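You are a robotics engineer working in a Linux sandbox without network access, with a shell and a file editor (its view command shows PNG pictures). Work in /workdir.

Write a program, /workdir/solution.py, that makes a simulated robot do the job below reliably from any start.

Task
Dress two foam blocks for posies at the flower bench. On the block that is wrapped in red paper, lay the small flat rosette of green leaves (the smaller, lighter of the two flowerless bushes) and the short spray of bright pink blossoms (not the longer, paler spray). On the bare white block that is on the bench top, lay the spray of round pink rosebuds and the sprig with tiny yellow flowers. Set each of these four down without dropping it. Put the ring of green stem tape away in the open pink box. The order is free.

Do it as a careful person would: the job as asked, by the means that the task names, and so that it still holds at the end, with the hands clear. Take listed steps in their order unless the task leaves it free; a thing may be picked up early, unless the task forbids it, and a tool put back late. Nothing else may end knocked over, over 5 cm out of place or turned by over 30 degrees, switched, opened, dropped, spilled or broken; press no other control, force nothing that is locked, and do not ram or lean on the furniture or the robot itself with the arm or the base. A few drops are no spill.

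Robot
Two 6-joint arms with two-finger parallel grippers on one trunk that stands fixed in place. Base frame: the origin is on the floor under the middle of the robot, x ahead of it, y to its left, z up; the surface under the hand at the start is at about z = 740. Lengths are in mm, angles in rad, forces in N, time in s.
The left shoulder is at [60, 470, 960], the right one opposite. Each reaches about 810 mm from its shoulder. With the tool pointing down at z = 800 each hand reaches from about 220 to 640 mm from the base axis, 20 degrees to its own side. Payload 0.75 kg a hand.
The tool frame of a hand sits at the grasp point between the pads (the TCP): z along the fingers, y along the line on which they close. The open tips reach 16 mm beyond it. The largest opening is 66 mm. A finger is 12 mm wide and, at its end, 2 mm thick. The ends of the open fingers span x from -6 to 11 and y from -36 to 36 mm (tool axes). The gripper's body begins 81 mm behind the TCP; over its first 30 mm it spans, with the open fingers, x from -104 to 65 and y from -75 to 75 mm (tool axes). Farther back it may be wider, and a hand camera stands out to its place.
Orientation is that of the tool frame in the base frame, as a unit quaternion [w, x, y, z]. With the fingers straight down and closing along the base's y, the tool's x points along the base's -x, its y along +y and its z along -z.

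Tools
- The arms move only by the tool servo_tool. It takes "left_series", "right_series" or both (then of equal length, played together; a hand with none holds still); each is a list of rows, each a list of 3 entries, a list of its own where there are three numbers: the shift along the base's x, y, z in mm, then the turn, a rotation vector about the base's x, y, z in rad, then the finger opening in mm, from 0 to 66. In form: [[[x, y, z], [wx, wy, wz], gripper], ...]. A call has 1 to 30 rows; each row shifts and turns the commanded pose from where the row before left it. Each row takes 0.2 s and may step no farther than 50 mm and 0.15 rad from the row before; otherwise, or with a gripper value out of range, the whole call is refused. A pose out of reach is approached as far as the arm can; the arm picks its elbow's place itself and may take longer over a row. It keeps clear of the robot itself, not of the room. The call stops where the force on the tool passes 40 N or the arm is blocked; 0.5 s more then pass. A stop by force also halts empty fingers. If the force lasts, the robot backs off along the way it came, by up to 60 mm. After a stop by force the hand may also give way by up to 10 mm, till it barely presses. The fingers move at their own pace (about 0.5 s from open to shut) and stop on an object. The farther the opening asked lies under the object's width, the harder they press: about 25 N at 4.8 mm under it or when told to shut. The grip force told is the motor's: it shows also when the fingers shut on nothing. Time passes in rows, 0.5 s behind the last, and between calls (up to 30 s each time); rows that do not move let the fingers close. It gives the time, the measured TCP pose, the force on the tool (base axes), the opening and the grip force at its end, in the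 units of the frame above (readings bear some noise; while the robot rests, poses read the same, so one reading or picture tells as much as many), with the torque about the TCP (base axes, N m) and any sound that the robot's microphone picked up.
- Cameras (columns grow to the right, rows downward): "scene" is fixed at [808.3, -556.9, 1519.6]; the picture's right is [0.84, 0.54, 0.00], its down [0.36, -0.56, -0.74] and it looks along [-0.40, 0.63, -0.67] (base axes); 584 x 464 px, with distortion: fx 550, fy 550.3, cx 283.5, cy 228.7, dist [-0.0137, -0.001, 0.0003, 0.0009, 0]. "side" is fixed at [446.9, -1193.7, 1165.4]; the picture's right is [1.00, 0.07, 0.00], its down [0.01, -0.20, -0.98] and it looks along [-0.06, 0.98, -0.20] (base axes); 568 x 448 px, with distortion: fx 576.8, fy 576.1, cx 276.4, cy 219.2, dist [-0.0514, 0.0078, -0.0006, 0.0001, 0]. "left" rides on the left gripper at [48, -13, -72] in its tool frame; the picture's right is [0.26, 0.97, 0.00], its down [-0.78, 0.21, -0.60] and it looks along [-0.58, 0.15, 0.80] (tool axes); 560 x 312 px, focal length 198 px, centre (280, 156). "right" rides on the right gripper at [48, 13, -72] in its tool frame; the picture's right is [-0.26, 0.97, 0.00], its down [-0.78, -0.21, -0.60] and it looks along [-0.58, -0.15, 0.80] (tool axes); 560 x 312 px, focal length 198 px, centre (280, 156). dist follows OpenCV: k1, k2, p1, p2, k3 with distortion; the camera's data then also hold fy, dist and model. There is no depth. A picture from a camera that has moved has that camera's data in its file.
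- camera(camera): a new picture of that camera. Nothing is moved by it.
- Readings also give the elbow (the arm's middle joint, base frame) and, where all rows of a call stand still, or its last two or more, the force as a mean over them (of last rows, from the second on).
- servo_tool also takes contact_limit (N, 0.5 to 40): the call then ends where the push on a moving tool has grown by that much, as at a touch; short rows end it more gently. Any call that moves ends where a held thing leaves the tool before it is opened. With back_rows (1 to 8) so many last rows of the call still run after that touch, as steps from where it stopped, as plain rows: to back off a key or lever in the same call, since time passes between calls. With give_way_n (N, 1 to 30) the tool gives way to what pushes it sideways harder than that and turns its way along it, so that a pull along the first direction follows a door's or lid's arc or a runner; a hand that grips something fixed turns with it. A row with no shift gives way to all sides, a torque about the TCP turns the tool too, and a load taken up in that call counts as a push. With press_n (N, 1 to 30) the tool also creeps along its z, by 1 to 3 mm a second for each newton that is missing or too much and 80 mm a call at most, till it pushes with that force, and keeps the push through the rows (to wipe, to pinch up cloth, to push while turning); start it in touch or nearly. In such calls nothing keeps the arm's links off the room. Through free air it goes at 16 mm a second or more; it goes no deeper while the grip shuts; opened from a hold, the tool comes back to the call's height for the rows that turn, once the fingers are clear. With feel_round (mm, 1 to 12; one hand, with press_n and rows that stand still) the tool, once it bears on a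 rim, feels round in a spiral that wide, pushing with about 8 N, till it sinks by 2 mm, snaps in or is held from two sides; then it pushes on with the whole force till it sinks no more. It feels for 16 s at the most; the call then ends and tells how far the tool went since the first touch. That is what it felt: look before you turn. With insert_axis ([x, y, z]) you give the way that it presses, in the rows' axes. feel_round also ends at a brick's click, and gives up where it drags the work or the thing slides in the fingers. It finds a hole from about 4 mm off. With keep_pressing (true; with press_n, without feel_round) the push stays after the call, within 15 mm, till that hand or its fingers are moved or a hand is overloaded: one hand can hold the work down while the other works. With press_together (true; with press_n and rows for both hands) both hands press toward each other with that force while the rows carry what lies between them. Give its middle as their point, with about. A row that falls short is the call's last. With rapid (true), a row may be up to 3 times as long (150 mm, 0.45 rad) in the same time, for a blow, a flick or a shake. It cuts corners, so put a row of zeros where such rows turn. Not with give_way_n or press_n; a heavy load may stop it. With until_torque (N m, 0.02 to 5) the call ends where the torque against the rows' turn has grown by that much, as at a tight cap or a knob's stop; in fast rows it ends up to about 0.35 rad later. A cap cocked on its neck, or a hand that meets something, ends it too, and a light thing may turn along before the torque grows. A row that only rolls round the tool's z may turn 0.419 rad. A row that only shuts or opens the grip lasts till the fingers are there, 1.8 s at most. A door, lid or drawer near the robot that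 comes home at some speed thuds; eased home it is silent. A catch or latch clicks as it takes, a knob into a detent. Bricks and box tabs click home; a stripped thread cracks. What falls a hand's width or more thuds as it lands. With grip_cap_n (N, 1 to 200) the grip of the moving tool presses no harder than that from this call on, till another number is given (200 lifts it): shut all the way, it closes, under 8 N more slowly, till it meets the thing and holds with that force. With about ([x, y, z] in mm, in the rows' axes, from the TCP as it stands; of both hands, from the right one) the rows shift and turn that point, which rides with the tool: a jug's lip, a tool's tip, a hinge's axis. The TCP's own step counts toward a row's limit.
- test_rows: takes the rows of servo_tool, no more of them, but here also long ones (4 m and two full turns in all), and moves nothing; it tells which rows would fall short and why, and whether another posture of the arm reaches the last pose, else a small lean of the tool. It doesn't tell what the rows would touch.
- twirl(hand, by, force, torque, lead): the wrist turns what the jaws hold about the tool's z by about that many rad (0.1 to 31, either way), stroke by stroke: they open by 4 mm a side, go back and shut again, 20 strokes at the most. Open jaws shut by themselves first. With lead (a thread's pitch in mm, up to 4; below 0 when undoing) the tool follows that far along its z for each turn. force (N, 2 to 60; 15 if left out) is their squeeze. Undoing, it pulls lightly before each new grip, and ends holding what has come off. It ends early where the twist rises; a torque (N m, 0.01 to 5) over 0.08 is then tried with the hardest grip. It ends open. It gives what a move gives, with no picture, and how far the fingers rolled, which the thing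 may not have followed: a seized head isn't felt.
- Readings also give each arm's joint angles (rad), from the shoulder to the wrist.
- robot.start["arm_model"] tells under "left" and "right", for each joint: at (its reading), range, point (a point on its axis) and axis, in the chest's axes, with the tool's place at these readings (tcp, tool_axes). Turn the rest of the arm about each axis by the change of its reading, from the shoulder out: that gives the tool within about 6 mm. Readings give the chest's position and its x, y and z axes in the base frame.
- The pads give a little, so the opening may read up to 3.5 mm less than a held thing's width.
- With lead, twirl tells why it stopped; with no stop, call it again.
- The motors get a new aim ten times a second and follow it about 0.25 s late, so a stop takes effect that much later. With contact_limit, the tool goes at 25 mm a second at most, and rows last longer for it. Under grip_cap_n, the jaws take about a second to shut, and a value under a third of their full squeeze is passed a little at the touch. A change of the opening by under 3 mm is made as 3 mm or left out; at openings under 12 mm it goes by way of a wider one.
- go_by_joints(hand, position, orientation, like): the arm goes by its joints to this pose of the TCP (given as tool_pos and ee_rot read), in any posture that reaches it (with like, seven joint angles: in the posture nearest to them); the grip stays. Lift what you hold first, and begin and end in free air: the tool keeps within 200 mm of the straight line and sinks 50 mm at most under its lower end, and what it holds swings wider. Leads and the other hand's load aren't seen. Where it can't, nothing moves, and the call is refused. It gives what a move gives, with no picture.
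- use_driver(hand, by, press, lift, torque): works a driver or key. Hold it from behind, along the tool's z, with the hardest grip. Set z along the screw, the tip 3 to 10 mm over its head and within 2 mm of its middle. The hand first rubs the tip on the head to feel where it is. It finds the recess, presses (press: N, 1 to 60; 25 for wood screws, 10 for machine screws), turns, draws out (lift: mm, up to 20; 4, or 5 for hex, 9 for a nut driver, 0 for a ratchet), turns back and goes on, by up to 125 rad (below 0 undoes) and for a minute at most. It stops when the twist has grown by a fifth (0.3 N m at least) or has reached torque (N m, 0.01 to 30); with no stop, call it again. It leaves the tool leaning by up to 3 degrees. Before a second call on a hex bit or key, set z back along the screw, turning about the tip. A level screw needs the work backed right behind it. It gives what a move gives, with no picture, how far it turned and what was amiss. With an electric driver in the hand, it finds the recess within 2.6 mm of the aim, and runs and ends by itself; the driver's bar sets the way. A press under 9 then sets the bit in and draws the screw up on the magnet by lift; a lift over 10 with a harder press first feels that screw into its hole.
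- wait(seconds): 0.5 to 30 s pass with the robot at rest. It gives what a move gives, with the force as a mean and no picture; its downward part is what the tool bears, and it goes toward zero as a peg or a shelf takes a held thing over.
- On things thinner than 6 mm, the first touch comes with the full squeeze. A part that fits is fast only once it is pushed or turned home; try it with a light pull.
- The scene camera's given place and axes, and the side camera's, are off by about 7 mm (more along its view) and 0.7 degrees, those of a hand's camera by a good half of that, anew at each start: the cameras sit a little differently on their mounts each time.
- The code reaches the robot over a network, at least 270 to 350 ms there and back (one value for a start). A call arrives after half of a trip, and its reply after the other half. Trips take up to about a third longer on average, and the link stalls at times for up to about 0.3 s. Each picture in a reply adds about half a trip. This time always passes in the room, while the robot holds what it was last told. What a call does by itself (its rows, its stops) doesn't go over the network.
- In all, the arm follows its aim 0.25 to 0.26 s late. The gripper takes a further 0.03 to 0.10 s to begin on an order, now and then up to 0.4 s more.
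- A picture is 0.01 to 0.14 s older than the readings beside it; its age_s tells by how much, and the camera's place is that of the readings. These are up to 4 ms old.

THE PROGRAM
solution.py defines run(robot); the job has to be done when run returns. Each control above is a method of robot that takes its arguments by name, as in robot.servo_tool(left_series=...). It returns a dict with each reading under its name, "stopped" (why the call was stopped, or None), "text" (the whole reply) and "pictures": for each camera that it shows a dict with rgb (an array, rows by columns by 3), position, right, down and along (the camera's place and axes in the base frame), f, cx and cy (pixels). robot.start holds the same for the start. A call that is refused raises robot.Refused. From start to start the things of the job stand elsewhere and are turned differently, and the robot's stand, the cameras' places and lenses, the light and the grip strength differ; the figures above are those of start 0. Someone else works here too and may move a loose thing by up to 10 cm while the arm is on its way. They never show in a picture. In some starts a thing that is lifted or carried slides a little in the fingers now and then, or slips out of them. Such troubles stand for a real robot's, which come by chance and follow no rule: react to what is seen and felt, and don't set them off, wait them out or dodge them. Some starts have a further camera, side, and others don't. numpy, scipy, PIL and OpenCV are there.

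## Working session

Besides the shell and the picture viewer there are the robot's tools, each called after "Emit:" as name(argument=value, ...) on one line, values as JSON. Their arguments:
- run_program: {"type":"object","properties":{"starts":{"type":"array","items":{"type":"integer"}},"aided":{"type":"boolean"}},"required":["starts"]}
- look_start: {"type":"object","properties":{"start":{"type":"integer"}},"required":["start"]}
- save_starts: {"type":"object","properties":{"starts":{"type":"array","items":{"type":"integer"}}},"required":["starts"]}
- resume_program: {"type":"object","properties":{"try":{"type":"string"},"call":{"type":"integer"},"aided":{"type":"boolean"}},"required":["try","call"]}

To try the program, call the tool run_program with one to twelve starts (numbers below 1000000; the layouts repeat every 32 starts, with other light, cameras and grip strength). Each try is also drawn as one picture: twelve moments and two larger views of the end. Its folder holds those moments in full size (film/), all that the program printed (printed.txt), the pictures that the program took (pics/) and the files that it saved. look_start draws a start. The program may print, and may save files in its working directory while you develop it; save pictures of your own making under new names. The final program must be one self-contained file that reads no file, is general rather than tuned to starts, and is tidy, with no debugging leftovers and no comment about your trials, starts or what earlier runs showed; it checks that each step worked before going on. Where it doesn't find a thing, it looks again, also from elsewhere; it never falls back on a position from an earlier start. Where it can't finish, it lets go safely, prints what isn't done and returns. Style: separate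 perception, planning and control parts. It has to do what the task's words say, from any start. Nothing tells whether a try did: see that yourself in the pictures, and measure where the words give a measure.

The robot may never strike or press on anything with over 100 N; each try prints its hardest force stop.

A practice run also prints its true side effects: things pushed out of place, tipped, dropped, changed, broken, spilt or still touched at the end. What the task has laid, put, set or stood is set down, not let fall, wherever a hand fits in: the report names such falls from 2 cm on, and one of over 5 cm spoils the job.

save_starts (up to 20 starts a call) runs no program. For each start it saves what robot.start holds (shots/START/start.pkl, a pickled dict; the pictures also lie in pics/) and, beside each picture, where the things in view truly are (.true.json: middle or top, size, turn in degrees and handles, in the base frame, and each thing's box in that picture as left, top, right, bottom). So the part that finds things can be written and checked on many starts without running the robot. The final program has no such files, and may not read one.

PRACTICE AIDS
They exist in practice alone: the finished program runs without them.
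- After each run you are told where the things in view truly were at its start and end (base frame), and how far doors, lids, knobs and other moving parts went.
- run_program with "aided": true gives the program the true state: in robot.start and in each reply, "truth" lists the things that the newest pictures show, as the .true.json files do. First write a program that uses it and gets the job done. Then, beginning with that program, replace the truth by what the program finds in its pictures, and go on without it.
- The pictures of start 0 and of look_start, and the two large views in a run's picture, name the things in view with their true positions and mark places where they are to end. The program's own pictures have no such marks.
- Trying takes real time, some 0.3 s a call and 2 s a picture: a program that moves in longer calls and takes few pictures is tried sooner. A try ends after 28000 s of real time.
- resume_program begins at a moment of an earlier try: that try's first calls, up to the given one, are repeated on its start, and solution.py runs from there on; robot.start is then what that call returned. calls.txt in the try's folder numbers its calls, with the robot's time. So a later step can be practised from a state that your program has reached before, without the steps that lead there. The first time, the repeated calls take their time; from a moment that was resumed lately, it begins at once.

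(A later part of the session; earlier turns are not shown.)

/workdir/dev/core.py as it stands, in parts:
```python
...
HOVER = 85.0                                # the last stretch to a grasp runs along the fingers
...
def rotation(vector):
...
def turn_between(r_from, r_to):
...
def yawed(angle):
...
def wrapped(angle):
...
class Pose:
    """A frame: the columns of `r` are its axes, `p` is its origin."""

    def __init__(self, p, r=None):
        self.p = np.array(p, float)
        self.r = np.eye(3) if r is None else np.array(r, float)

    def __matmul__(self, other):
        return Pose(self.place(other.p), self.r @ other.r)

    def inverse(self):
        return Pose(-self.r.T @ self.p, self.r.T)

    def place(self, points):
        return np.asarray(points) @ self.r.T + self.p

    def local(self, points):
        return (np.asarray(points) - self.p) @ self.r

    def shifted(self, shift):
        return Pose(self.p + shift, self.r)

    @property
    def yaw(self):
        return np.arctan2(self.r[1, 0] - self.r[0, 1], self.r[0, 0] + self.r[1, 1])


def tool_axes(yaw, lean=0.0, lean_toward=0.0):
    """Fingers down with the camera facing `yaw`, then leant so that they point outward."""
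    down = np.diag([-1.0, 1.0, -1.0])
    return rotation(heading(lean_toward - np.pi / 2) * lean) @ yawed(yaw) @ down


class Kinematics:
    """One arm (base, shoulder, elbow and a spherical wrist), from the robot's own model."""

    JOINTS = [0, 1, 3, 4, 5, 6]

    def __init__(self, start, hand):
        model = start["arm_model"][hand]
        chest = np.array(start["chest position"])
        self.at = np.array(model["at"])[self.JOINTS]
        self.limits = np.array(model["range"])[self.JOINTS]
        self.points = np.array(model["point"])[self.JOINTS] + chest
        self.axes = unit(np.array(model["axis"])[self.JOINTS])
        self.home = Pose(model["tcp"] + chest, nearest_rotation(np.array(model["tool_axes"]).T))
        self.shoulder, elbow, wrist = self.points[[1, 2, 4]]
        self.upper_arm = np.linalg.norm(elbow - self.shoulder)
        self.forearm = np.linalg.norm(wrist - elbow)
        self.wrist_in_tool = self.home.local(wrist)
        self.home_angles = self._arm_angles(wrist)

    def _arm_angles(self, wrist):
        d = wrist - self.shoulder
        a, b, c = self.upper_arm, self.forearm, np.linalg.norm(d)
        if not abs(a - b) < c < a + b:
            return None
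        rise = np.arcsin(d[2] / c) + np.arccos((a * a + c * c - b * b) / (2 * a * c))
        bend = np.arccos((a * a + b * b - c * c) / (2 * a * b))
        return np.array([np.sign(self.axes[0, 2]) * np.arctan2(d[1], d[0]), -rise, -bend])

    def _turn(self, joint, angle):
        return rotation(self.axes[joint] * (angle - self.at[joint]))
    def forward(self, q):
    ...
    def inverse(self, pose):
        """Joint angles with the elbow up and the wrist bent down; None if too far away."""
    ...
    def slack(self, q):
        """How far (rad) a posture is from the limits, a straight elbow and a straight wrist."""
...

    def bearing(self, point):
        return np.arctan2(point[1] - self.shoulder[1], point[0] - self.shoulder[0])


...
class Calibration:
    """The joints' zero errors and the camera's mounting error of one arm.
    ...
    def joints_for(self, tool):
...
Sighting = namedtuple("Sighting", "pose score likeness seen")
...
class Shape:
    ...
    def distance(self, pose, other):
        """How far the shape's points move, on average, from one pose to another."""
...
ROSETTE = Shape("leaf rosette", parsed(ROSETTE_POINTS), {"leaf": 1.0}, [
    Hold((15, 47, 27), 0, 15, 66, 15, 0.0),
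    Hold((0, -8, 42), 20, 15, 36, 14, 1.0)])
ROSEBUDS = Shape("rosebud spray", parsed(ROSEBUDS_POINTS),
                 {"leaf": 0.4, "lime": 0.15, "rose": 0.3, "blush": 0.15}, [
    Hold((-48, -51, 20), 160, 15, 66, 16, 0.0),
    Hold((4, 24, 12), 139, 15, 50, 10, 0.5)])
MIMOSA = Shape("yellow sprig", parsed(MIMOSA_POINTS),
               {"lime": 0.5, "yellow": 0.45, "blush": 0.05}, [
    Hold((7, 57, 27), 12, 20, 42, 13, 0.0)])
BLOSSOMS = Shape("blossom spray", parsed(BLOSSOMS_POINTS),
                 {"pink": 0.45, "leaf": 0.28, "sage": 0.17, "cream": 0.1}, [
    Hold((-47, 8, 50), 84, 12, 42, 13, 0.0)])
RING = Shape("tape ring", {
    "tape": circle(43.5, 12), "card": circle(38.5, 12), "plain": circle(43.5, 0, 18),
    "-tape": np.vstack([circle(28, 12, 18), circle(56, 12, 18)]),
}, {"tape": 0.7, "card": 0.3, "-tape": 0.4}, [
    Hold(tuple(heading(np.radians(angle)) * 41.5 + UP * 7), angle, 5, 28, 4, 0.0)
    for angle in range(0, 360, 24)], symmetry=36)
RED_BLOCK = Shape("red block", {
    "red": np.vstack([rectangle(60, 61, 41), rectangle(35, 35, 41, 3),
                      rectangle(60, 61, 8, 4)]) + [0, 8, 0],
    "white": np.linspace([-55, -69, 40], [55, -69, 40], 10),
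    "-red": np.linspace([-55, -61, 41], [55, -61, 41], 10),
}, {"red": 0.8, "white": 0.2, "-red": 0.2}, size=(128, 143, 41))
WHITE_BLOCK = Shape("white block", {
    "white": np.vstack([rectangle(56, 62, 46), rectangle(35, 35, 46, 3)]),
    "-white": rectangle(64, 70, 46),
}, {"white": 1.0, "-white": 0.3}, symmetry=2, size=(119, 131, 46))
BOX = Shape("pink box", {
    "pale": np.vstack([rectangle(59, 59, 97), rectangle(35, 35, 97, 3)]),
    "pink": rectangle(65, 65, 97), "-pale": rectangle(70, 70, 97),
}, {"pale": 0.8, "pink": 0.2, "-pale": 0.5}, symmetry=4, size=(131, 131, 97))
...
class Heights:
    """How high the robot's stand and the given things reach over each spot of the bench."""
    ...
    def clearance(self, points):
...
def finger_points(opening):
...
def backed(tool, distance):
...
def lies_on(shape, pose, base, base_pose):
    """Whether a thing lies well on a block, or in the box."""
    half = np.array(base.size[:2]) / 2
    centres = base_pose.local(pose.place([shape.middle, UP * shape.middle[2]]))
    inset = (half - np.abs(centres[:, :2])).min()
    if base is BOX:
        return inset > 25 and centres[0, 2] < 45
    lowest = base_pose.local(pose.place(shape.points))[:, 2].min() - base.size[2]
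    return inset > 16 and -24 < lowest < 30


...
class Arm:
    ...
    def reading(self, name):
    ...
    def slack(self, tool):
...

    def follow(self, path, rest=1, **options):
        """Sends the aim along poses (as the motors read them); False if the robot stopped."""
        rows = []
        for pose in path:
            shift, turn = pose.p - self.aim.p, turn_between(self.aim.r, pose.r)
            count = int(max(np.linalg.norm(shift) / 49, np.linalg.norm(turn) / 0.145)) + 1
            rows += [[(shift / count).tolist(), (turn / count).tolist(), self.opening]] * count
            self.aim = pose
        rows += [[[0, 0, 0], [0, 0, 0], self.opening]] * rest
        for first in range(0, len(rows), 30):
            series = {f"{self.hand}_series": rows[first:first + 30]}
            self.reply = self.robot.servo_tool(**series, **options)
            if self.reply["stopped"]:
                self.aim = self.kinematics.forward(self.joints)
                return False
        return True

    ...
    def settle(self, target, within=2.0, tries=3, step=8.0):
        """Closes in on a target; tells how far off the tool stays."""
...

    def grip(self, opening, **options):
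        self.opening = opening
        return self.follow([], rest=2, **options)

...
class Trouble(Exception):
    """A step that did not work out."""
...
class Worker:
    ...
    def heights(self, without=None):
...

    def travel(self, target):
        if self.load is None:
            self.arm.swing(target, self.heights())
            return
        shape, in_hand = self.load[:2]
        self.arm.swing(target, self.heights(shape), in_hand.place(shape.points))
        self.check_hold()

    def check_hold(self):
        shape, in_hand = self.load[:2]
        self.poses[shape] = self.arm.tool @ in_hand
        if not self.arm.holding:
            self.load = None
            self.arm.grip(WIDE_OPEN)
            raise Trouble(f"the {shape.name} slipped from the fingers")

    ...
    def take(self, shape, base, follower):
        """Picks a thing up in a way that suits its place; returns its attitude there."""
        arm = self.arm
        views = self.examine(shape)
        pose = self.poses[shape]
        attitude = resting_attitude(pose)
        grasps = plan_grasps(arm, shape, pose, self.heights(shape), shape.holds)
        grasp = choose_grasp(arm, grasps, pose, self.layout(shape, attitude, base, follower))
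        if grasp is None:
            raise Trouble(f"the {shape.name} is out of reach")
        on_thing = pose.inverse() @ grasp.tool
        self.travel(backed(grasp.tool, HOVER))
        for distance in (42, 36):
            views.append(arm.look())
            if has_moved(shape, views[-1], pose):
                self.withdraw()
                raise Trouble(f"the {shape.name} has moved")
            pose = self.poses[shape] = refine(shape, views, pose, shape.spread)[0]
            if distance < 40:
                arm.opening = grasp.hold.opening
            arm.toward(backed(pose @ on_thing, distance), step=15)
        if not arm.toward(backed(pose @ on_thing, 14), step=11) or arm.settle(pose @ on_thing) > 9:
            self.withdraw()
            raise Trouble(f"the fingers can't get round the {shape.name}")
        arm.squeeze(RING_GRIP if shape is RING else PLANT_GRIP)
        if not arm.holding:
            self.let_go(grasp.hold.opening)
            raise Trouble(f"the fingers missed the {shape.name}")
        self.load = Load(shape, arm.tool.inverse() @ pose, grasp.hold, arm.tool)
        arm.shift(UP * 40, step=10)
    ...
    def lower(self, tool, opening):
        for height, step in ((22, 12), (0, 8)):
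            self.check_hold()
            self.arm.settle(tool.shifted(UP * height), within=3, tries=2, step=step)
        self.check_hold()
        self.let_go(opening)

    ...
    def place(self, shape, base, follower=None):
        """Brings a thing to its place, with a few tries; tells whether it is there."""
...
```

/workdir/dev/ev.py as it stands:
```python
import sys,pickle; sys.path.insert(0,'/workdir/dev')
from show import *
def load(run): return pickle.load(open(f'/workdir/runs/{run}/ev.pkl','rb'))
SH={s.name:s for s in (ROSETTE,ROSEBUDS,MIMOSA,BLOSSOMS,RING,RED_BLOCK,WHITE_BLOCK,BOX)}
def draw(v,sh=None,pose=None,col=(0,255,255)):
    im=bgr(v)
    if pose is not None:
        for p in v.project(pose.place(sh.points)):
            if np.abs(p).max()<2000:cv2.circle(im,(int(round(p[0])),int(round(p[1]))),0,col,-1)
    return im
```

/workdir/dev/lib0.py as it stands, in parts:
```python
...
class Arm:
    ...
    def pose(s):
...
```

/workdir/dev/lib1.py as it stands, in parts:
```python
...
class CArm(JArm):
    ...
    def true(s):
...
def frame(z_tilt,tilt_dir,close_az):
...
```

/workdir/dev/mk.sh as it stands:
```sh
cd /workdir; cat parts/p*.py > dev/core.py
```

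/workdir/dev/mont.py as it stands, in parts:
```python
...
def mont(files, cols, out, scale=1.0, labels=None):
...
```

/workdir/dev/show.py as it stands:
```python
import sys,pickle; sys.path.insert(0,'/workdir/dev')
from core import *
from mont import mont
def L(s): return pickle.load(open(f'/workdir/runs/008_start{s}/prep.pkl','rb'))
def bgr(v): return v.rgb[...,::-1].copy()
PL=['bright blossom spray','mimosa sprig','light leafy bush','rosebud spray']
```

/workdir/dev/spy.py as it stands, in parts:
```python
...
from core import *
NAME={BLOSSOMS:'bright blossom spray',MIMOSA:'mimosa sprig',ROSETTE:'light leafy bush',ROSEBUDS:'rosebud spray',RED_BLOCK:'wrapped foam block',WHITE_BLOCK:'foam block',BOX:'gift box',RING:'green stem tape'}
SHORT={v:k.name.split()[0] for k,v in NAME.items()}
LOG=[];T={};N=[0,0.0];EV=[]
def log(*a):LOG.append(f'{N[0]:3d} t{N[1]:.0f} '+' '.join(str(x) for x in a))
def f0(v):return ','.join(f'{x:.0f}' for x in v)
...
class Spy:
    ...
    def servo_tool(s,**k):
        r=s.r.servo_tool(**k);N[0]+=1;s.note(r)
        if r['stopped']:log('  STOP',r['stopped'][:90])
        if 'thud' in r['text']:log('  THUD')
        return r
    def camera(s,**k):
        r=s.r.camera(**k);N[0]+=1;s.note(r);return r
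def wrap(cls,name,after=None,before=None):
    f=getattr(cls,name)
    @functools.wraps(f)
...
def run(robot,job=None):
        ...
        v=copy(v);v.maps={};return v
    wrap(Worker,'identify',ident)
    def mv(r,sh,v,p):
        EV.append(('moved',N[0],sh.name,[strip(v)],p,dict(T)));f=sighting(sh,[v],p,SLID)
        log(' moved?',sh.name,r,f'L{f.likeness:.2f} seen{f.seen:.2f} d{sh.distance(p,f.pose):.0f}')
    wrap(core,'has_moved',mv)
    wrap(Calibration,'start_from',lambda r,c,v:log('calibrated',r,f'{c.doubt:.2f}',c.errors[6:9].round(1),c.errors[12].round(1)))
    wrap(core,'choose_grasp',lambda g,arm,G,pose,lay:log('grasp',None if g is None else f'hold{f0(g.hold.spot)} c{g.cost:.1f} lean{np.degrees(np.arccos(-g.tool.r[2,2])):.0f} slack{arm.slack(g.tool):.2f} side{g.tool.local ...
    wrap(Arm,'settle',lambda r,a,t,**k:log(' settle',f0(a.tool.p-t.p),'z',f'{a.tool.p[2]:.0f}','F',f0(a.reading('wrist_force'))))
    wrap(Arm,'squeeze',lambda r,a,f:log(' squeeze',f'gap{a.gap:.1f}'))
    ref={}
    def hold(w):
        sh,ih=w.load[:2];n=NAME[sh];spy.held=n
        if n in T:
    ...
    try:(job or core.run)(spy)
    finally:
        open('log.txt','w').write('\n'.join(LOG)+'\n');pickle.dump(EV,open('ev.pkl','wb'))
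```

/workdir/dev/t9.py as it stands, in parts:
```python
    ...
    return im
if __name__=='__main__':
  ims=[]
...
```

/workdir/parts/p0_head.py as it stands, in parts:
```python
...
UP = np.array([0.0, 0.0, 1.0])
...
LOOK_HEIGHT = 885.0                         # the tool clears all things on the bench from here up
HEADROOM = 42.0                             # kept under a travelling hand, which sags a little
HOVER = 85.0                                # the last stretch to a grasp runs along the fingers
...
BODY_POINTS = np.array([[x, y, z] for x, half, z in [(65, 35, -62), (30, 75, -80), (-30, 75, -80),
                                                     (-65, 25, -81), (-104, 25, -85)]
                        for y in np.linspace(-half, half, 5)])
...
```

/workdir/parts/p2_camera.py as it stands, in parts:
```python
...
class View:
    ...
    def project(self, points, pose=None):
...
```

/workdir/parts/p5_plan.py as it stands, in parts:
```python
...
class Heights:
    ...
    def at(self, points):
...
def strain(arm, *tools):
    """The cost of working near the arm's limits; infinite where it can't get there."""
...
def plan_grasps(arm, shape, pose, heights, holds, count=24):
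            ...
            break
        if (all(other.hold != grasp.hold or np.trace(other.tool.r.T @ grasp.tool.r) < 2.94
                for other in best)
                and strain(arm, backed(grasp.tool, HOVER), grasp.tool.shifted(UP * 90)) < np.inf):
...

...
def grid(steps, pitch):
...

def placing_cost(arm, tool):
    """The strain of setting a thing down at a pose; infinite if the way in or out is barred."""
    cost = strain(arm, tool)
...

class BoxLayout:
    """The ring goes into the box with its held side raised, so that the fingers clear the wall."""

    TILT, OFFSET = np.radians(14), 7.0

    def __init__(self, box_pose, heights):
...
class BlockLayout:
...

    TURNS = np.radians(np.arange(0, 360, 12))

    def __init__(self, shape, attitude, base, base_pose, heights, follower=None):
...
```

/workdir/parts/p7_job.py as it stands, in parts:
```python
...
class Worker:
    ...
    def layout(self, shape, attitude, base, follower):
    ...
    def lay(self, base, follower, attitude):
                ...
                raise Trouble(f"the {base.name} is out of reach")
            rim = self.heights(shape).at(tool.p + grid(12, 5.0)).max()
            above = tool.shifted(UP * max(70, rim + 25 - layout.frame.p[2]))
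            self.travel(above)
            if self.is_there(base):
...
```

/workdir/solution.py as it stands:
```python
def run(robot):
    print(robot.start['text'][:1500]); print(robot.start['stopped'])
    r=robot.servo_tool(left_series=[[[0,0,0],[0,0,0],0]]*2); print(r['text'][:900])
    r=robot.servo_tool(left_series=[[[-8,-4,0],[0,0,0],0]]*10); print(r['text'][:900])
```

```bash
cd /workdir && for d in runs/012_start1 runs/013_start*; do echo $d $(stat -c %y $d/solution.py | cut -c12-19) $(ls -l --time-style=full-iso -tr $d/pics | sed -n 2p | awk '{print substr($7,1,8)}') $(stat -c %y $d/log.txt | cut -c12-19) $(tail -1 $d/calls.txt); done; nproc; cut -c1-120 runs/013_start0/log.txt | grep -B6 -A3 STOP; grep -h -e PLACED -e 'let go' runs/013_start[056]/log.txt | cut -c1-100
```

```text
runs/012_start1 23:11:19 00:00:00 23:22:01 136 202.8 s servo_tool
runs/013_start0 23:27:19 00:00:00 23:48:13 170 375.4 s servo_tool
runs/013_start2 23:28:32 00:00:00 00:22:01 370 821.0 s servo_tool
runs/013_start3 23:28:31 00:00:00 23:59:43 248 582.8 s servo_tool
runs/013_start4 23:27:20 00:00:00 00:07:51 316 622.0 s servo_tool
runs/013_start5 23:27:19 00:00:00 23:47:25 167 377.6 s servo_tool
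runs/013_start6 23:27:19 00:00:00 23:47:07 164 367.2 s servo_tool
2
141 t319 PLACED yellow sprig True est 23,-35,40 true -22,34,37 t22
145 t328 identify rosebud spray 2 L0.91 seen2.0 at 399,439,738 y149 t10 true 397,442,758,163,34
145 t328 grasp hold-48,-51,20 c1.3 lean8 slack0.44 side64
147 t331  moved? rosebud spray False L0.94 seen0.81 d0
149 t334  moved? rosebud spray False L0.96 seen0.78 d1
152 t338   ~ rosebud 397,442,758,163,34 -> 406,434,759,175,30
154 t341   STOP stopped in row 2 (left hand): the force on the tool passed its limit at 40 N (the readings
154 t341  settle -4,1,1 z 764 F 0,1,5
156 t346  squeeze gap39.8
157 t348   ~ rosebud 407,432,758,174,27 -> 401,430,790,175,28
 32 t73 let go gap7.8 362,-273,760,48,13
 39 t85 PLACED tape ring True est -7,-2,5 true 2,-7,-38 t0
 78 t189 let go gap8.7 331,26,812,101,16
 85 t203 PLACED blossom spray True est -9,15,36 true -5,18,46 t8
105 t245 let go gap44.4 269,15,812,-9,5
112 t256 PLACED leaf rosette True est 21,-35,39 true 24,-33,46 t3
134 t305 let go gap8.7 418,214,811,-19,37
141 t319 PLACED yellow sprig True est 23,-35,40 true -22,34,37 t22
162 t360 let go gap28.3 341,191,804,71,23
169 t372 PLACED rosebud spray True est 2,41,42 true -4,-46,36 t22
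 30 t66 let go gap7.2 379,-348,761,-177,14
 37 t78 PLACED tape ring True est -5,-4,5 true 3,3,-38 t0
 71 t162 let go gap9.2 324,64,813,-44,20
 78 t178 PLACED blossom spray True est -1,11,36 true 2,9,43 t5
 99 t228 let go gap44.4 361,119,837,173,26
110 t255 PLACED leaf rosette True est -26,-32,44 true -28,-37,51 t10
130 t303 let go gap9.2 462,277,807,-27,32
137 t317 PLACED yellow sprig True est 18,-29,41 true 16,-25,38 t23
158 t355 let go gap27.2 409,268,814,50,26
166 t374 PLACED rosebud spray True est 5,24,40 true 7,31,37 t24
 31 t67 let go gap7.4 358,-285,760,141,14
 38 t80 PLACED tape ring True est -5,-1,1 true 1,-4,-38 t0
 72 t165 let go gap9.3 395,69,812,151,12
 79 t178 PLACED blossom spray True est -9,25,33 true -10,31,44 t12
101 t228 let go gap43.9 368,14,813,163,8
108 t246 PLACED leaf rosette True est 25,-29,30 true 20,-27,46 t2
128 t295 let go gap9.1 461,264,812,-22,38
135 t309 PLACED yellow sprig True est 26,-36,38 true -25,32,37 t22
156 t351 let go gap27.2 408,249,808,66,30
163 t364 PLACED rosebud spray True est 9,22,39 true -12,-29,37 t24
```

```bash
cd /workdir && python3 - <<'E'
import sys; sys.path.insert(0,'/workdir/dev')
from ev import *
ims=[]
def crop(v,p,r=105,out=280):
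    c=v.project(np.array(p));d=v.pose.local(np.array(p))[2];R=r*v.focal/d
    M=np.array([[out/2/R,0,out/2-c[0]*out/2/R],[0,out/2/R,out/2-c[1]*out/2/R]])
    return cv2.warpAffine(bgr(v),M,(out,out),flags=cv2.INTER_CUBIC)
for run in ('013_start0','013_start5','013_start6'):
    E=load(run)
    for n in ('leaf rosette','rosebud spray'):
        e=[e for e in E if e[0]=='identify' and e[2]==n][-1]
        b=e[5]['wrapped foam block' if n[0]=='l' else 'foam block']
        for v in e[3][:2]: ims.append(crop(v,[(b[0]+e[4].pose.p[0])/2,(b[1]+e[4].pose.p[1])/2,795]))
mont(ims,4,'view/m0.png')
E
```

```text
(no output)
```

View /workdir/view/m0.png

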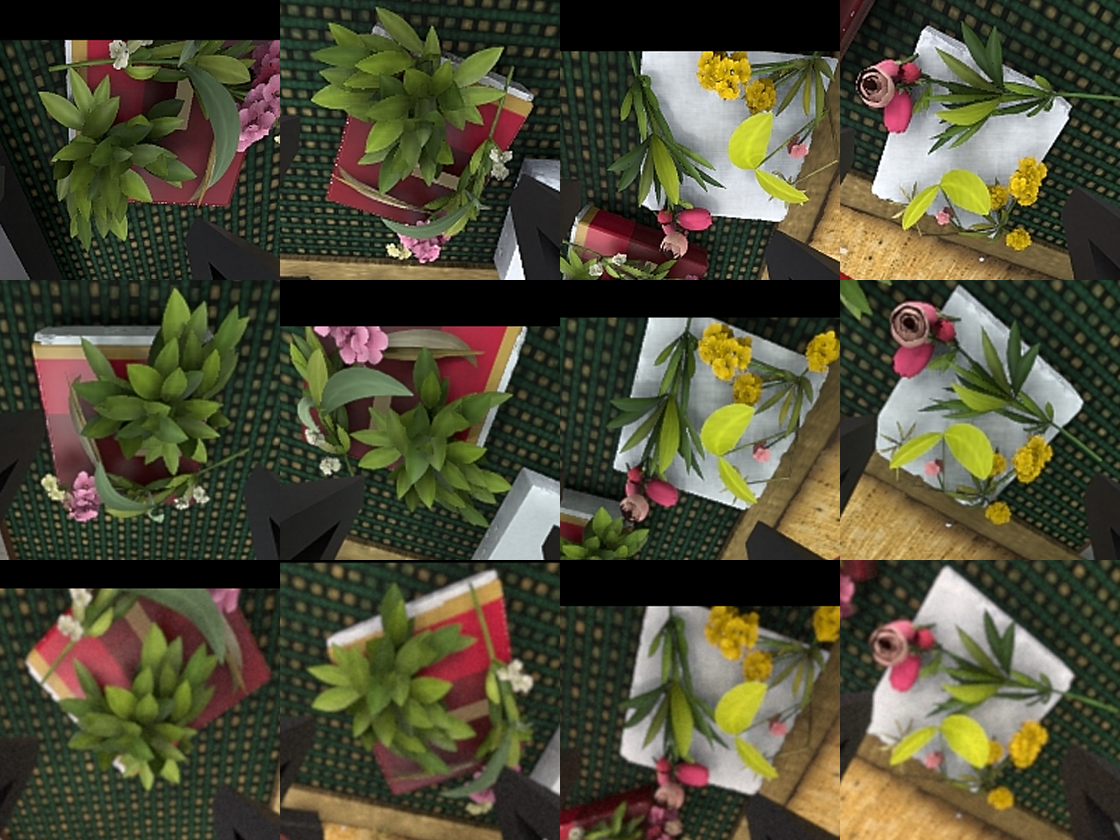

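```bash
cd /workdir && python3 - <<'E'
import sys; sys.path.insert(0,'/workdir/dev')
from ev import *
ims=[]
for run in ('013_start0','013_start5','013_start6'):
    E=load(run)
    for k,e in enumerate(E):
        if e[0]=='moved' and 'block' in e[2] and e[3][0].gap<55: ims.append(bgr(e[3][0]))
print(len(ims))
mont(ims[:15],3,'view/m0.png',0.8)
E
```

```text
13
```

View /workdir/view/m0.png

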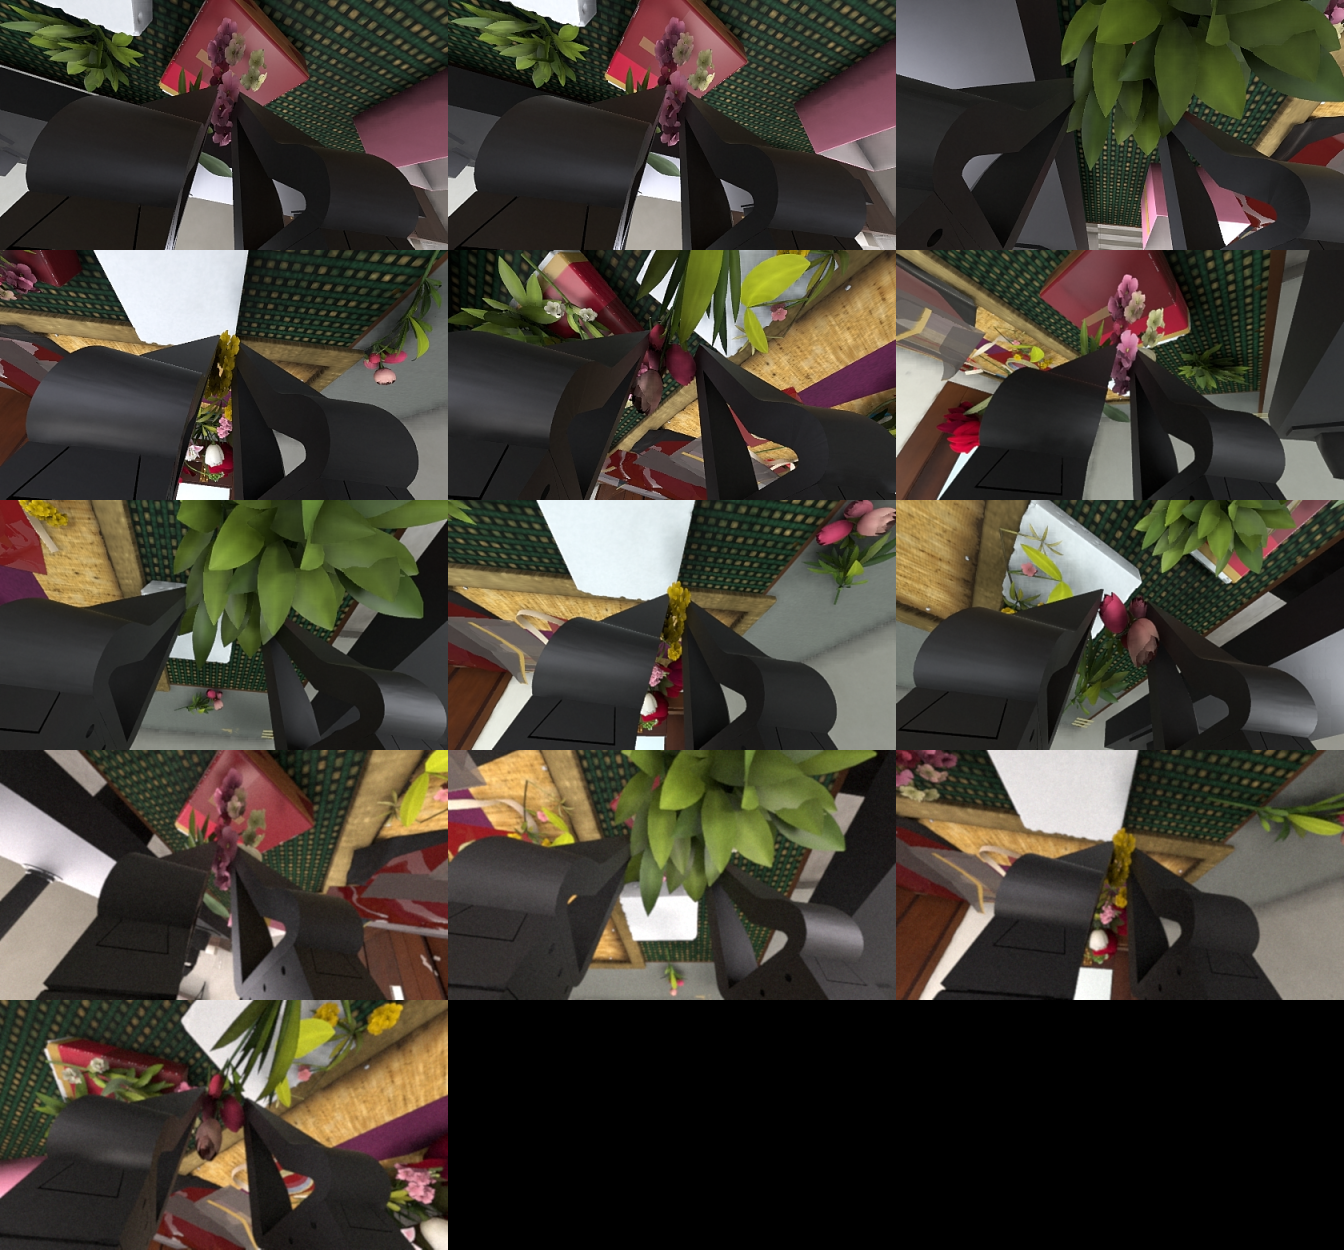

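```bash
cd /workdir && python3 - <<'E'
p='parts/p0_head.py';s=open(p).read()
s=s.replace("HEADROOM = 42.0 ","HEADROOM = 50.0 ")
open(p,'w').write(s)
p='parts/p1_geometry.py';s=open(p).read()
s=s.replace('''    def shifted(self, shift):
        return Pose(self.p + shift, self.r)
''','''    def shifted(self, shift):
        return Pose(self.p + shift, self.r)

    def is_near(self, other, distance, angle):
        return (np.linalg.norm(self.p - other.p) < distance
                and np.trace(self.r.T @ other.r) > 1 + 2 * np.cos(angle))
''')
s=s.replace('''    def bearing(self, point):''','''    def raised(self, q, lift):
        """The tool's pose when the shoulder alone lifts it, which is always within reach."""
        reach = np.linalg.norm((self.forward(q).p - self.shoulder)[:2])
        return self.forward(q - np.eye(6)[1] * lift / reach)

    def bearing(self, point):''')
open(p,'w').write(s)

p='parts/p6_arm.py';s=open(p).read()
a=s.index('    def follow(');b=s.index('    def grip(')
s=s[:a]+'''    @property
    def pressing(self):
        return self.reading("wrist_force")[2] > 14

    def follow(self, path, rest=1, **options):
        """Sends the aim along poses (as the motors read them); False if it didn't get through."""
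        rows = []
        for pose in path:
            shift, turn = pose.p - self.aim.p, turn_between(self.aim.r, pose.r)
            count = int(max(np.linalg.norm(shift) / 49, np.linalg.norm(turn) / 0.145)) + 1
            rows += [[(shift / count).tolist(), (turn / count).tolist(), self.opening]] * count
            self.aim = pose
        rows += [[[0, 0, 0], [0, 0, 0], self.opening]] * rest
        for first in range(0, len(rows), 30):
            series = {f"{self.hand}_series": rows[first:first + 30]}
            self.reply = self.robot.servo_tool(**series, **options)
            cut_short = self.reply["stopped"] or "out of reach" in self.reply["text"]
            if cut_short:
                break
        measured = self.kinematics.forward(self.joints)
        if cut_short or not measured.is_near(self.aim, 50, 0.2):
            self.aim = measured
            return False
        return True

    def shift(self, shift, turn=(0.0, 0.0, 0.0), step=25.0, **options):
        shift, turn = np.asarray(shift, float), np.asarray(turn, float)
        count = int(max(np.linalg.norm(shift) / step, np.linalg.norm(turn) / 0.1)) + 1
        parts = np.arange(1, count + 1) / count
        return self.follow([Pose(self.aim.p + shift * part, rotation(turn * part) @ self.aim.r)
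                            for part in parts], **options)

    def toward(self, target, **options):
        """Moves straight by what is missing between the true pose and the target."""
        tool = self.tool
        return self.shift(target.p - tool.p, turn_between(tool.r, target.r), **options)

    def approach(self, stages, within=2.0):
        """Passes poses and closes in on the last, unless something is in the way.

        Tells how far off the tool stays.
        """
        for target in stages + stages[-1:] * 2:
            if not self.toward(target, step=9) or self.pressing:
                break
            if self.tool.is_near(stages[-1], within, 0.05):
                break
        return np.linalg.norm(stages[-1].p - self.tool.p)

    def _route(self, target, heights, load, step):
        """Aims that lead up, then by the joints over all things, then down to the target."""
        kinematics, here = self.kinematics, self.joints
        parts = np.linspace(0, 1, 201)[:, None]
        joints = here + (self.calibration.joints_for(target) - here) * parts
        outline = np.vstack([BODY_POINTS, finger_points(self.opening)[:36], load])
        clear = heights.clearance(np.array([self.calibration.tool(q).place(outline)
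                                            for q in joints]))
        lifts = uniform_filter1d(maximum_filter1d(np.maximum(HEADROOM - clear, 0), 71), 31)
        aimed = kinematics.inverse(self.aim)
        if aimed is not None:
            joints += wrapped(aimed - here) * (1 - parts)
        legs = [[(joints[0], lift) for lift in np.arange(0, lifts[0], 4.0)],
                list(zip(joints, lifts)),
                [(joints[-1], lift) for lift in np.arange(0, lifts[-1], 4.0)[::-1]]]
        for raised in (lambda q, lift: kinematics.forward(q).shifted(UP * lift), kinematics.raised):
            path = []
            for leg in filter(None, legs):
                poses = [raised(*point) for point in leg]
                path.append(poses[0])
                for pose in poses:
                    if pose is poses[-1] or not pose.is_near(path[-1], step, step / 310):
                        path.append(pose)
            if min(kinematics.slack(kinematics.inverse(pose)) for pose in path[1:]) > 0.03:
                break
        return path[1:]

    def swing(self, target, heights, load):
        """Travels to a pose with the hand and its load (points in the tool's frame) kept clear."""
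        for step in (35.0, 22.0, 14.0, 14.0):
            if self.follow(self._route(target, heights, load, step)):
                return True
            if len(load) and not self.holding:
                break
        return False

'''+s[b:]
open(p,'w').write(s)

p='parts/p7_job.py';s=open(p).read()
a=s.index('    def travel(');b=s.index('    def check_hold(')
s=s[:a]+'''    def travel(self, target):
        if self.load is None:
            arrived = self.arm.swing(target, self.heights(), np.zeros((0, 3)))
        else:
            shape, in_hand = self.load[:2]
            arrived = self.arm.swing(target, self.heights(shape), in_hand.place(shape.points))
            self.check_hold()
        if not arrived:
            raise Trouble(f"the {self.arm.hand} arm can't get through")

'''+s[b:]
s=s.replace("if not arm.toward(backed(pose @ on_thing, 14), step=11) or arm.settle(pose @ on_thing) > 9:","if arm.approach([backed(pose @ on_thing, distance) for distance in (21, 9, 0)]) > 8:")
s=s.replace('''        for height, step in ((22, 12), (0, 8)):
            self.check_hold()
            self.arm.settle(tool.shifted(UP * height), within=3, tries=2, step=step)
        self.check_hold()
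''','''        for heights, within in (((30,), 6), ((12, 0), 3)):
            self.check_hold()
            missing = self.arm.approach([tool.shifted(UP * height) for height in heights], within)
        self.check_hold()
        if missing > 15:
            self.arm.shift(UP * 50)
            raise Trouble(f"something is in the way of the {self.load.shape.name}")
''')
open(p,'w').write(s)
p='parts/p5_plan.py';s=open(p).read()
s=s.replace("return inset > 16 and -24 < lowest < 30","return inset > 12 and -30 < lowest < 30")
open(p,'w').write(s)

p='dev/spy.py';s=open(p).read()
s=s.replace("wrap(Arm,'settle',lambda r,a,t,**k:log(' settle',f0(a.tool.p-t.p),'z',f'{a.tool.p[2]:.0f}','F',f0(a.reading('wrist_force'))))",
"wrap(Arm,'approach',lambda r,a,t,*_:(r>3.1 or a.pressing) and log(' approach',f0(a.tool.p-t[-1].p),'z',f'{a.tool.p[2]:.0f}','F',f0(a.reading('wrist_force'))))\n    wrap(Arm,'follow',lambda r,a,*_,**k:r or log(' RESYNC'))\n    wrap(Arm,'swing',lambda r,a,t,*_:(not a.tool.is_near(t,28,0.12)) and log(' swing off',f0(a.tool.p-t.p)))")
s=s.replace("        if 'thud' in r['text']:log('  THUD')","""        if 'thud' in r['text']:log('  THUD')
        for l in r['text'].split('\\n'):
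            if 'reach' in l or 'short' in l:log('  SHORT',l[:170])
        CALLS.append((N[0],k,{a:b for a,b in r.items() if a not in('pictures','truth')},dict(T)))
        if N[1]>LIMIT:raise TimeUp()""")
s=s.replace("LOG=[];","class TimeUp(BaseException):pass\nLIMIT=620;CALLS=[];LOG=[];")
s=s.replace("    finally:\n","    except TimeUp:log('TIME UP');print('time up')\n    finally:\n        pickle.dump(CALLS,open('calls.pkl','wb'))\n")
open(p,'w').write(s)
E
sh dev/mk.sh
cat > dev/mock.py <<'E'
"""Kinematic stand-in for the robot, with perception replaced by the truth."""
import sys,pickle,json,glob,time; sys.path.insert(0,'/workdir/dev')
import core
from core import *
NAME={BLOSSOMS:'bright blossom spray',MIMOSA:'mimosa sprig',ROSETTE:'light leafy bush',ROSEBUDS:'rosebud spray',RED_BLOCK:'wrapped foam block',WHITE_BLOCK:'foam block',BOX:'gift box',RING:'green stem tape'}
NOM={ROSEBUDS:11,ROSETTE:-178,MIMOSA:-91,BLOSSOMS:-90}
def world(s):
    T={}
    for f in glob.glob(f'/workdir/shots/{s}/**/*.true.json',recursive=True):
        for t in json.load(open(f))['things']:T[t['name']]=t
    return {sh:Pose([*T[n]['centre'][:2],740],yawed(np.radians(T[n]['yaw']-NOM.get(sh,0)))) for sh,n in NAME.items() if n in T}
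class Mock:
    class Refused(Exception):pass
    def __init__(s,n):
        s.start=pickle.load(open(f'/workdir/shots/{n}/start.pkl','rb'));s.W=world(n)
        s.K={h:Kinematics(s.start,h) for h in('left','right')};s.cmd={h:k.home for h,k in s.K.items()}
        s.r=dict(s.start);s.t=0;s.calls=0;s.held=None;s.notes=[];s.open={'left':66,'right':66}
    def servo_tool(s,left_series=None,right_series=None,**k):
        h='left' if left_series else 'right';rows=left_series or right_series;K=s.K[h];text='';s.calls+=1;s.t+=.85+.2*len(rows)
        assert len(rows)<=30
        H=Heights({a:b for a,b in s.W.items() if not(s.held and a is s.held[0])})
        for sh,tu,op in rows:
            assert np.linalg.norm(sh)<=50 and np.linalg.norm(tu)<=.15 and 0<=op<=66
            c=Pose(s.cmd[h].p+sh,rotation(tu)@s.cmd[h].r);q=K.inverse(c)
            if q is None or (q<K.limits[:,0]).any() or (q>K.limits[:,1]).any():text='out of reach';s.notes.append(f'short@{s.calls}');break
            if np.abs(q-np.array(s.r[f'{h}_joint angles'])[K.JOINTS]).max()>.5:s.notes.append(f'jump@{s.calls}')
            s.cmd[h]=c;j=np.zeros(7);j[K.JOINTS]=q;s.r[f'{h}_joint angles']=j
            if op==0 and s.open[h]>0:
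                th=min((a for a in s.W if a.holds),key=lambda a:np.linalg.norm(s.W[a].place(a.points)-c.p,axis=1).min());s.held=th,c.inverse()@s.W[th]
            if op>0 and s.held and s.open[h]==0:
                th=s.held[0];p=s.W[th];s.W[th]=Pose(p.p,yawed(p.yaw)) if th is not RING else Pose([*p.p[:2],744]);s.held=None
            s.open[h]=op
            if s.held:s.W[s.held[0]]=c@s.held[1]
            if np.linalg.norm(sh[:2])>17:
                pts=np.vstack([c.place(np.vstack([BODY_POINTS,finger_points(op)]))]+([s.W[s.held[0]].place(s.held[0].points)] if s.held else []))
                if H.clearance(pts)<15:s.notes.append(f'low{H.clearance(pts):.0f}@{s.calls}')
        s.r.update({f'{h}_finger_gap':s.open[h] or 10,f'{h}_wrist_force':[0,0,0],'stopped':None,'text':text,'t':s.t})
        return dict(s.r)
    def camera(s,camera):s.calls+=1;s.t+=.4;return dict(s.r,pictures=s.start['pictures'])
def patch(m):
    Calibration.start_from=lambda *a:True
    core.find=lambda sh,*a,**k:Sighting(m.W[sh],1,1,2) if sh in m.W else Sighting(None,0,0,0)
    core.has_moved=lambda sh,v,p:sh.distance(p,m.W[sh])>8
    core.refine=lambda sh,*a,**k:(m.W[sh],1)
if __name__=='__main__':
    for n in map(int,sys.argv[1:]):
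        m=Mock(n);patch(m);t=time.time();core.run(m)
        o=' '.join(','.join(f'{x:.0f}' for x in m.W[b].local(m.W[a].p)) for a,b in((BLOSSOMS,RED_BLOCK),(ROSETTE,RED_BLOCK),(MIMOSA,WHITE_BLOCK),(ROSEBUDS,WHITE_BLOCK)))
        print(n,m.calls,f't{m.t:.0f} cpu{time.time()-t:.0f}',o,m.notes[:8],flush=True)
E
export OMP_NUM_THREADS=1 OPENBLAS_NUM_THREADS=1; (python3 dev/mock.py 0 2 4 6 8 10 12 14 > /tmp/a 2>&1 &) ; python3 dev/mock.py 1 3 5 7 9 11 13 15; sleep 10; cat /tmp/a
```

```text
1 164 t300 cpu27 -10,20,41 15,-30,44 20,-30,46 5,25,48 []
3 165 t315 cpu25 15,15,41 -25,-25,44 20,-30,46 5,30,49 []
5 167 t329 cpu22 15,15,41 -20,-30,41 20,-30,46 0,25,53 []
7 166 t325 cpu26 15,15,41 -25,-25,44 20,-30,46 5,30,46 []
9 164 t311 cpu27 -10,20,41 30,-35,41 20,-30,46 5,30,46 []
11 165 t310 cpu24 -10,20,41 20,-30,41 20,-30,46 5,30,46 []
13 166 t322 cpu27 -10,20,41 15,-30,44 20,-30,46 5,30,46 []
15 166 t326 cpu25 10,-20,41 -10,30,44 20,-30,46 5,30,46 []
0 168 t325 cpu28 -10,20,41 15,-30,44 20,-30,46 5,30,46 []
2 164 t316 cpu26 -10,20,41 15,-30,41 20,-30,46 5,30,49 []
Traceback (most recent call last):
  File "/workdir/dev/mock.py", line 47, in <module>
    m=Mock(n);patch(m);t=time.time();core.run(m)
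                                     ~~~~~~~~^^^
  File "/workdir/dev/core.py", line 1396, in run
    done[second] = left.place(second, block)
                   ~~~~~~~~~~^^^^^^^^^^^^^^^
  File "/workdir/dev/core.py", line 1375, in place
    self.lay(base, follower, self.take(shape, base, follower))
    ~~~~~~~~^^^^^^^^^^^^^^^^^^^^^^^^^^^^^^^^^^^^^^^^^^^^^^^^^^
  File "/workdir/dev/core.py", line 1325, in lay
    self.travel(above)
    ~~~~~~~~~~~^^^^^^^
  File "/workdir/dev/core.py", line 1186, in travel
    arrived = self.arm.swing(target, self.heights(shape), in_hand.place(shape.points))
  File "/workdir/dev/core.py", line 1121, in swing
    if self.follow(self._route(target, heights, load, step)):
                   ~~~~~~~~~~~^^^^^^^^^^^^^^^^^^^^^^^^^^^^^
  File "/workdir/dev/core.py", line 1095, in _route
    joints = here + (self.calibration.joints_for(target) - here) * parts
                     ~~~~~~~~~~~~~~~~~~~~~~~~~~~~~~~~~~~~^~~~~~
TypeError: unsupported operand type(s) for -: 'NoneType' and 'float'
```

```bash
cd /workdir && python3 - <<'E'
p='parts/p5_plan.py';s=open(p).read()
a=s.index('def placing_cost(');b=s.index('class BoxLayout')
s=s[:a]+'''def placing_cost(arm, tool, hover):
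    """The strain of setting a thing down at a pose, coming from `hover` above it."""
    if strain(arm, tool) == np.inf:
        return np.inf
    return strain(arm, tool, backed(tool, 50), tool.shifted(UP * hover))


'''+s[b:]
s=s.replace("    TILT, OFFSET = np.radians(14), 7.0\n","    TILT, OFFSET, HOVER = np.radians(14), 7.0, 122.0\n")
s=s.replace("    TURNS = np.radians(np.arange(0, 360, 12))\n","    TURNS, HOVER = np.radians(np.arange(0, 360, 12)), 70.0\n")
s=s.replace("placing_cost(arm, tool)\n","placing_cost(arm, tool, self.HOVER)\n")
s=s.replace('''        if (all(other.hold != grasp.hold or np.trace(other.tool.r.T @ grasp.tool.r) < 2.94
                for other in best)''','''        if (all(other.hold != grasp.hold or not other.tool.is_near(grasp.tool, np.inf, 0.245)
                for other in best)''')
open(p,'w').write(s)
p='parts/p6_arm.py';s=open(p).read()
s=s.replace('''kept clear."""
        for step in''','''kept clear."""
        if self.slack(target) < 0:
            return False
        for step in''')
open(p,'w').write(s)
p='parts/p7_job.py';s=open(p).read()
s=s.replace('''            rim = self.heights(shape).at(tool.p + grid(12, 5.0)).max()
            above = tool.shifted(UP * max(70, rim + 25 - layout.frame.p[2]))
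''','''            above = tool.shifted(UP * layout.HOVER)
''')
open(p,'w').write(s)
E
sh dev/mk.sh; export OMP_NUM_THREADS=1 OPENBLAS_NUM_THREADS=1; (python3 dev/mock.py 4 6 8 10 12 14 16 18 20 22 > /tmp/a 2>&1 &) ; python3 dev/mock.py 17 19 21 23 24 25 26 27 28 29 30 31;  cat /tmp/a
```

```text
17 167 t322 cpu30 15,15,41 -25,-25,44 20,-30,46 0,25,46 []
19 165 t299 cpu25 10,-20,41 -15,30,44 20,-30,46 5,30,46 []
21 165 t314 cpu25 -10,20,41 15,-30,44 20,-30,46 5,30,46 []
23 165 t311 cpu27 -10,20,41 30,-35,41 20,-30,46 5,30,46 []
24 165 t308 cpu28 -10,20,41 10,-30,44 20,-30,46 5,30,46 []
25 166 t312 cpu22 -10,20,41 20,-30,41 20,-30,46 5,25,49 []
26 170 t336 cpu22 -10,20,41 30,-35,41 20,-30,46 0,25,46 []
27 164 t302 cpu23 -10,20,41 15,-30,41 20,-30,46 5,25,48 []
28 165 t323 cpu22 -10,20,41 15,-30,44 20,-30,46 5,30,46 []
29 164 t300 cpu23 10,-20,41 -10,30,44 20,-30,46 5,30,46 []
30 167 t308 cpu23 -10,20,41 15,-30,44 -20,30,46 -15,-25,49 []
31 165 t324 cpu20 10,-20,41 -15,30,44 20,-30,46 5,30,46 []
4 165 t316 cpu25 10,-20,41 -20,40,47 20,-30,46 5,25,49 ['short@104']
6 165 t310 cpu23 -10,20,41 20,-30,41 20,-30,46 5,25,49 []
8 166 t330 cpu27 15,15,41 -25,-30,41 20,-30,46 5,30,46 []
10 165 t301 cpu26 -10,20,41 15,-30,44 20,-30,46 5,30,49 []
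12 165 t305 cpu25 10,-20,41 -15,30,44 20,-30,46 5,30,46 []
14 167 t323 cpu25 -10,20,41 15,-30,44 20,-30,46 5,30,46 []
16 165 t314 cpu28 15,15,41 -20,-25,44 20,-30,46 5,30,46 []
18 166 t330 cpu28 -10,20,41 15,-30,44 20,-30,46 5,25,49 []
20 167 t320 cpu25 -10,20,41 20,-30,41 20,-30,46 5,30,46 []
22 165 t319 cpu25 -10,20,41 10,-30,44 20,-30,46 5,25,49 []
```

```bash
cd /workdir && cat > solution.py <<'E'
import sys; sys.path.insert(0,'/workdir/dev')
from spy import run
E
sed -i 's/LIMIT=620/LIMIT=560/' dev/spy.py; python3 -c "
import sys; sys.path.insert(0,'dev'); import spy"
```

```text
(no output)
```

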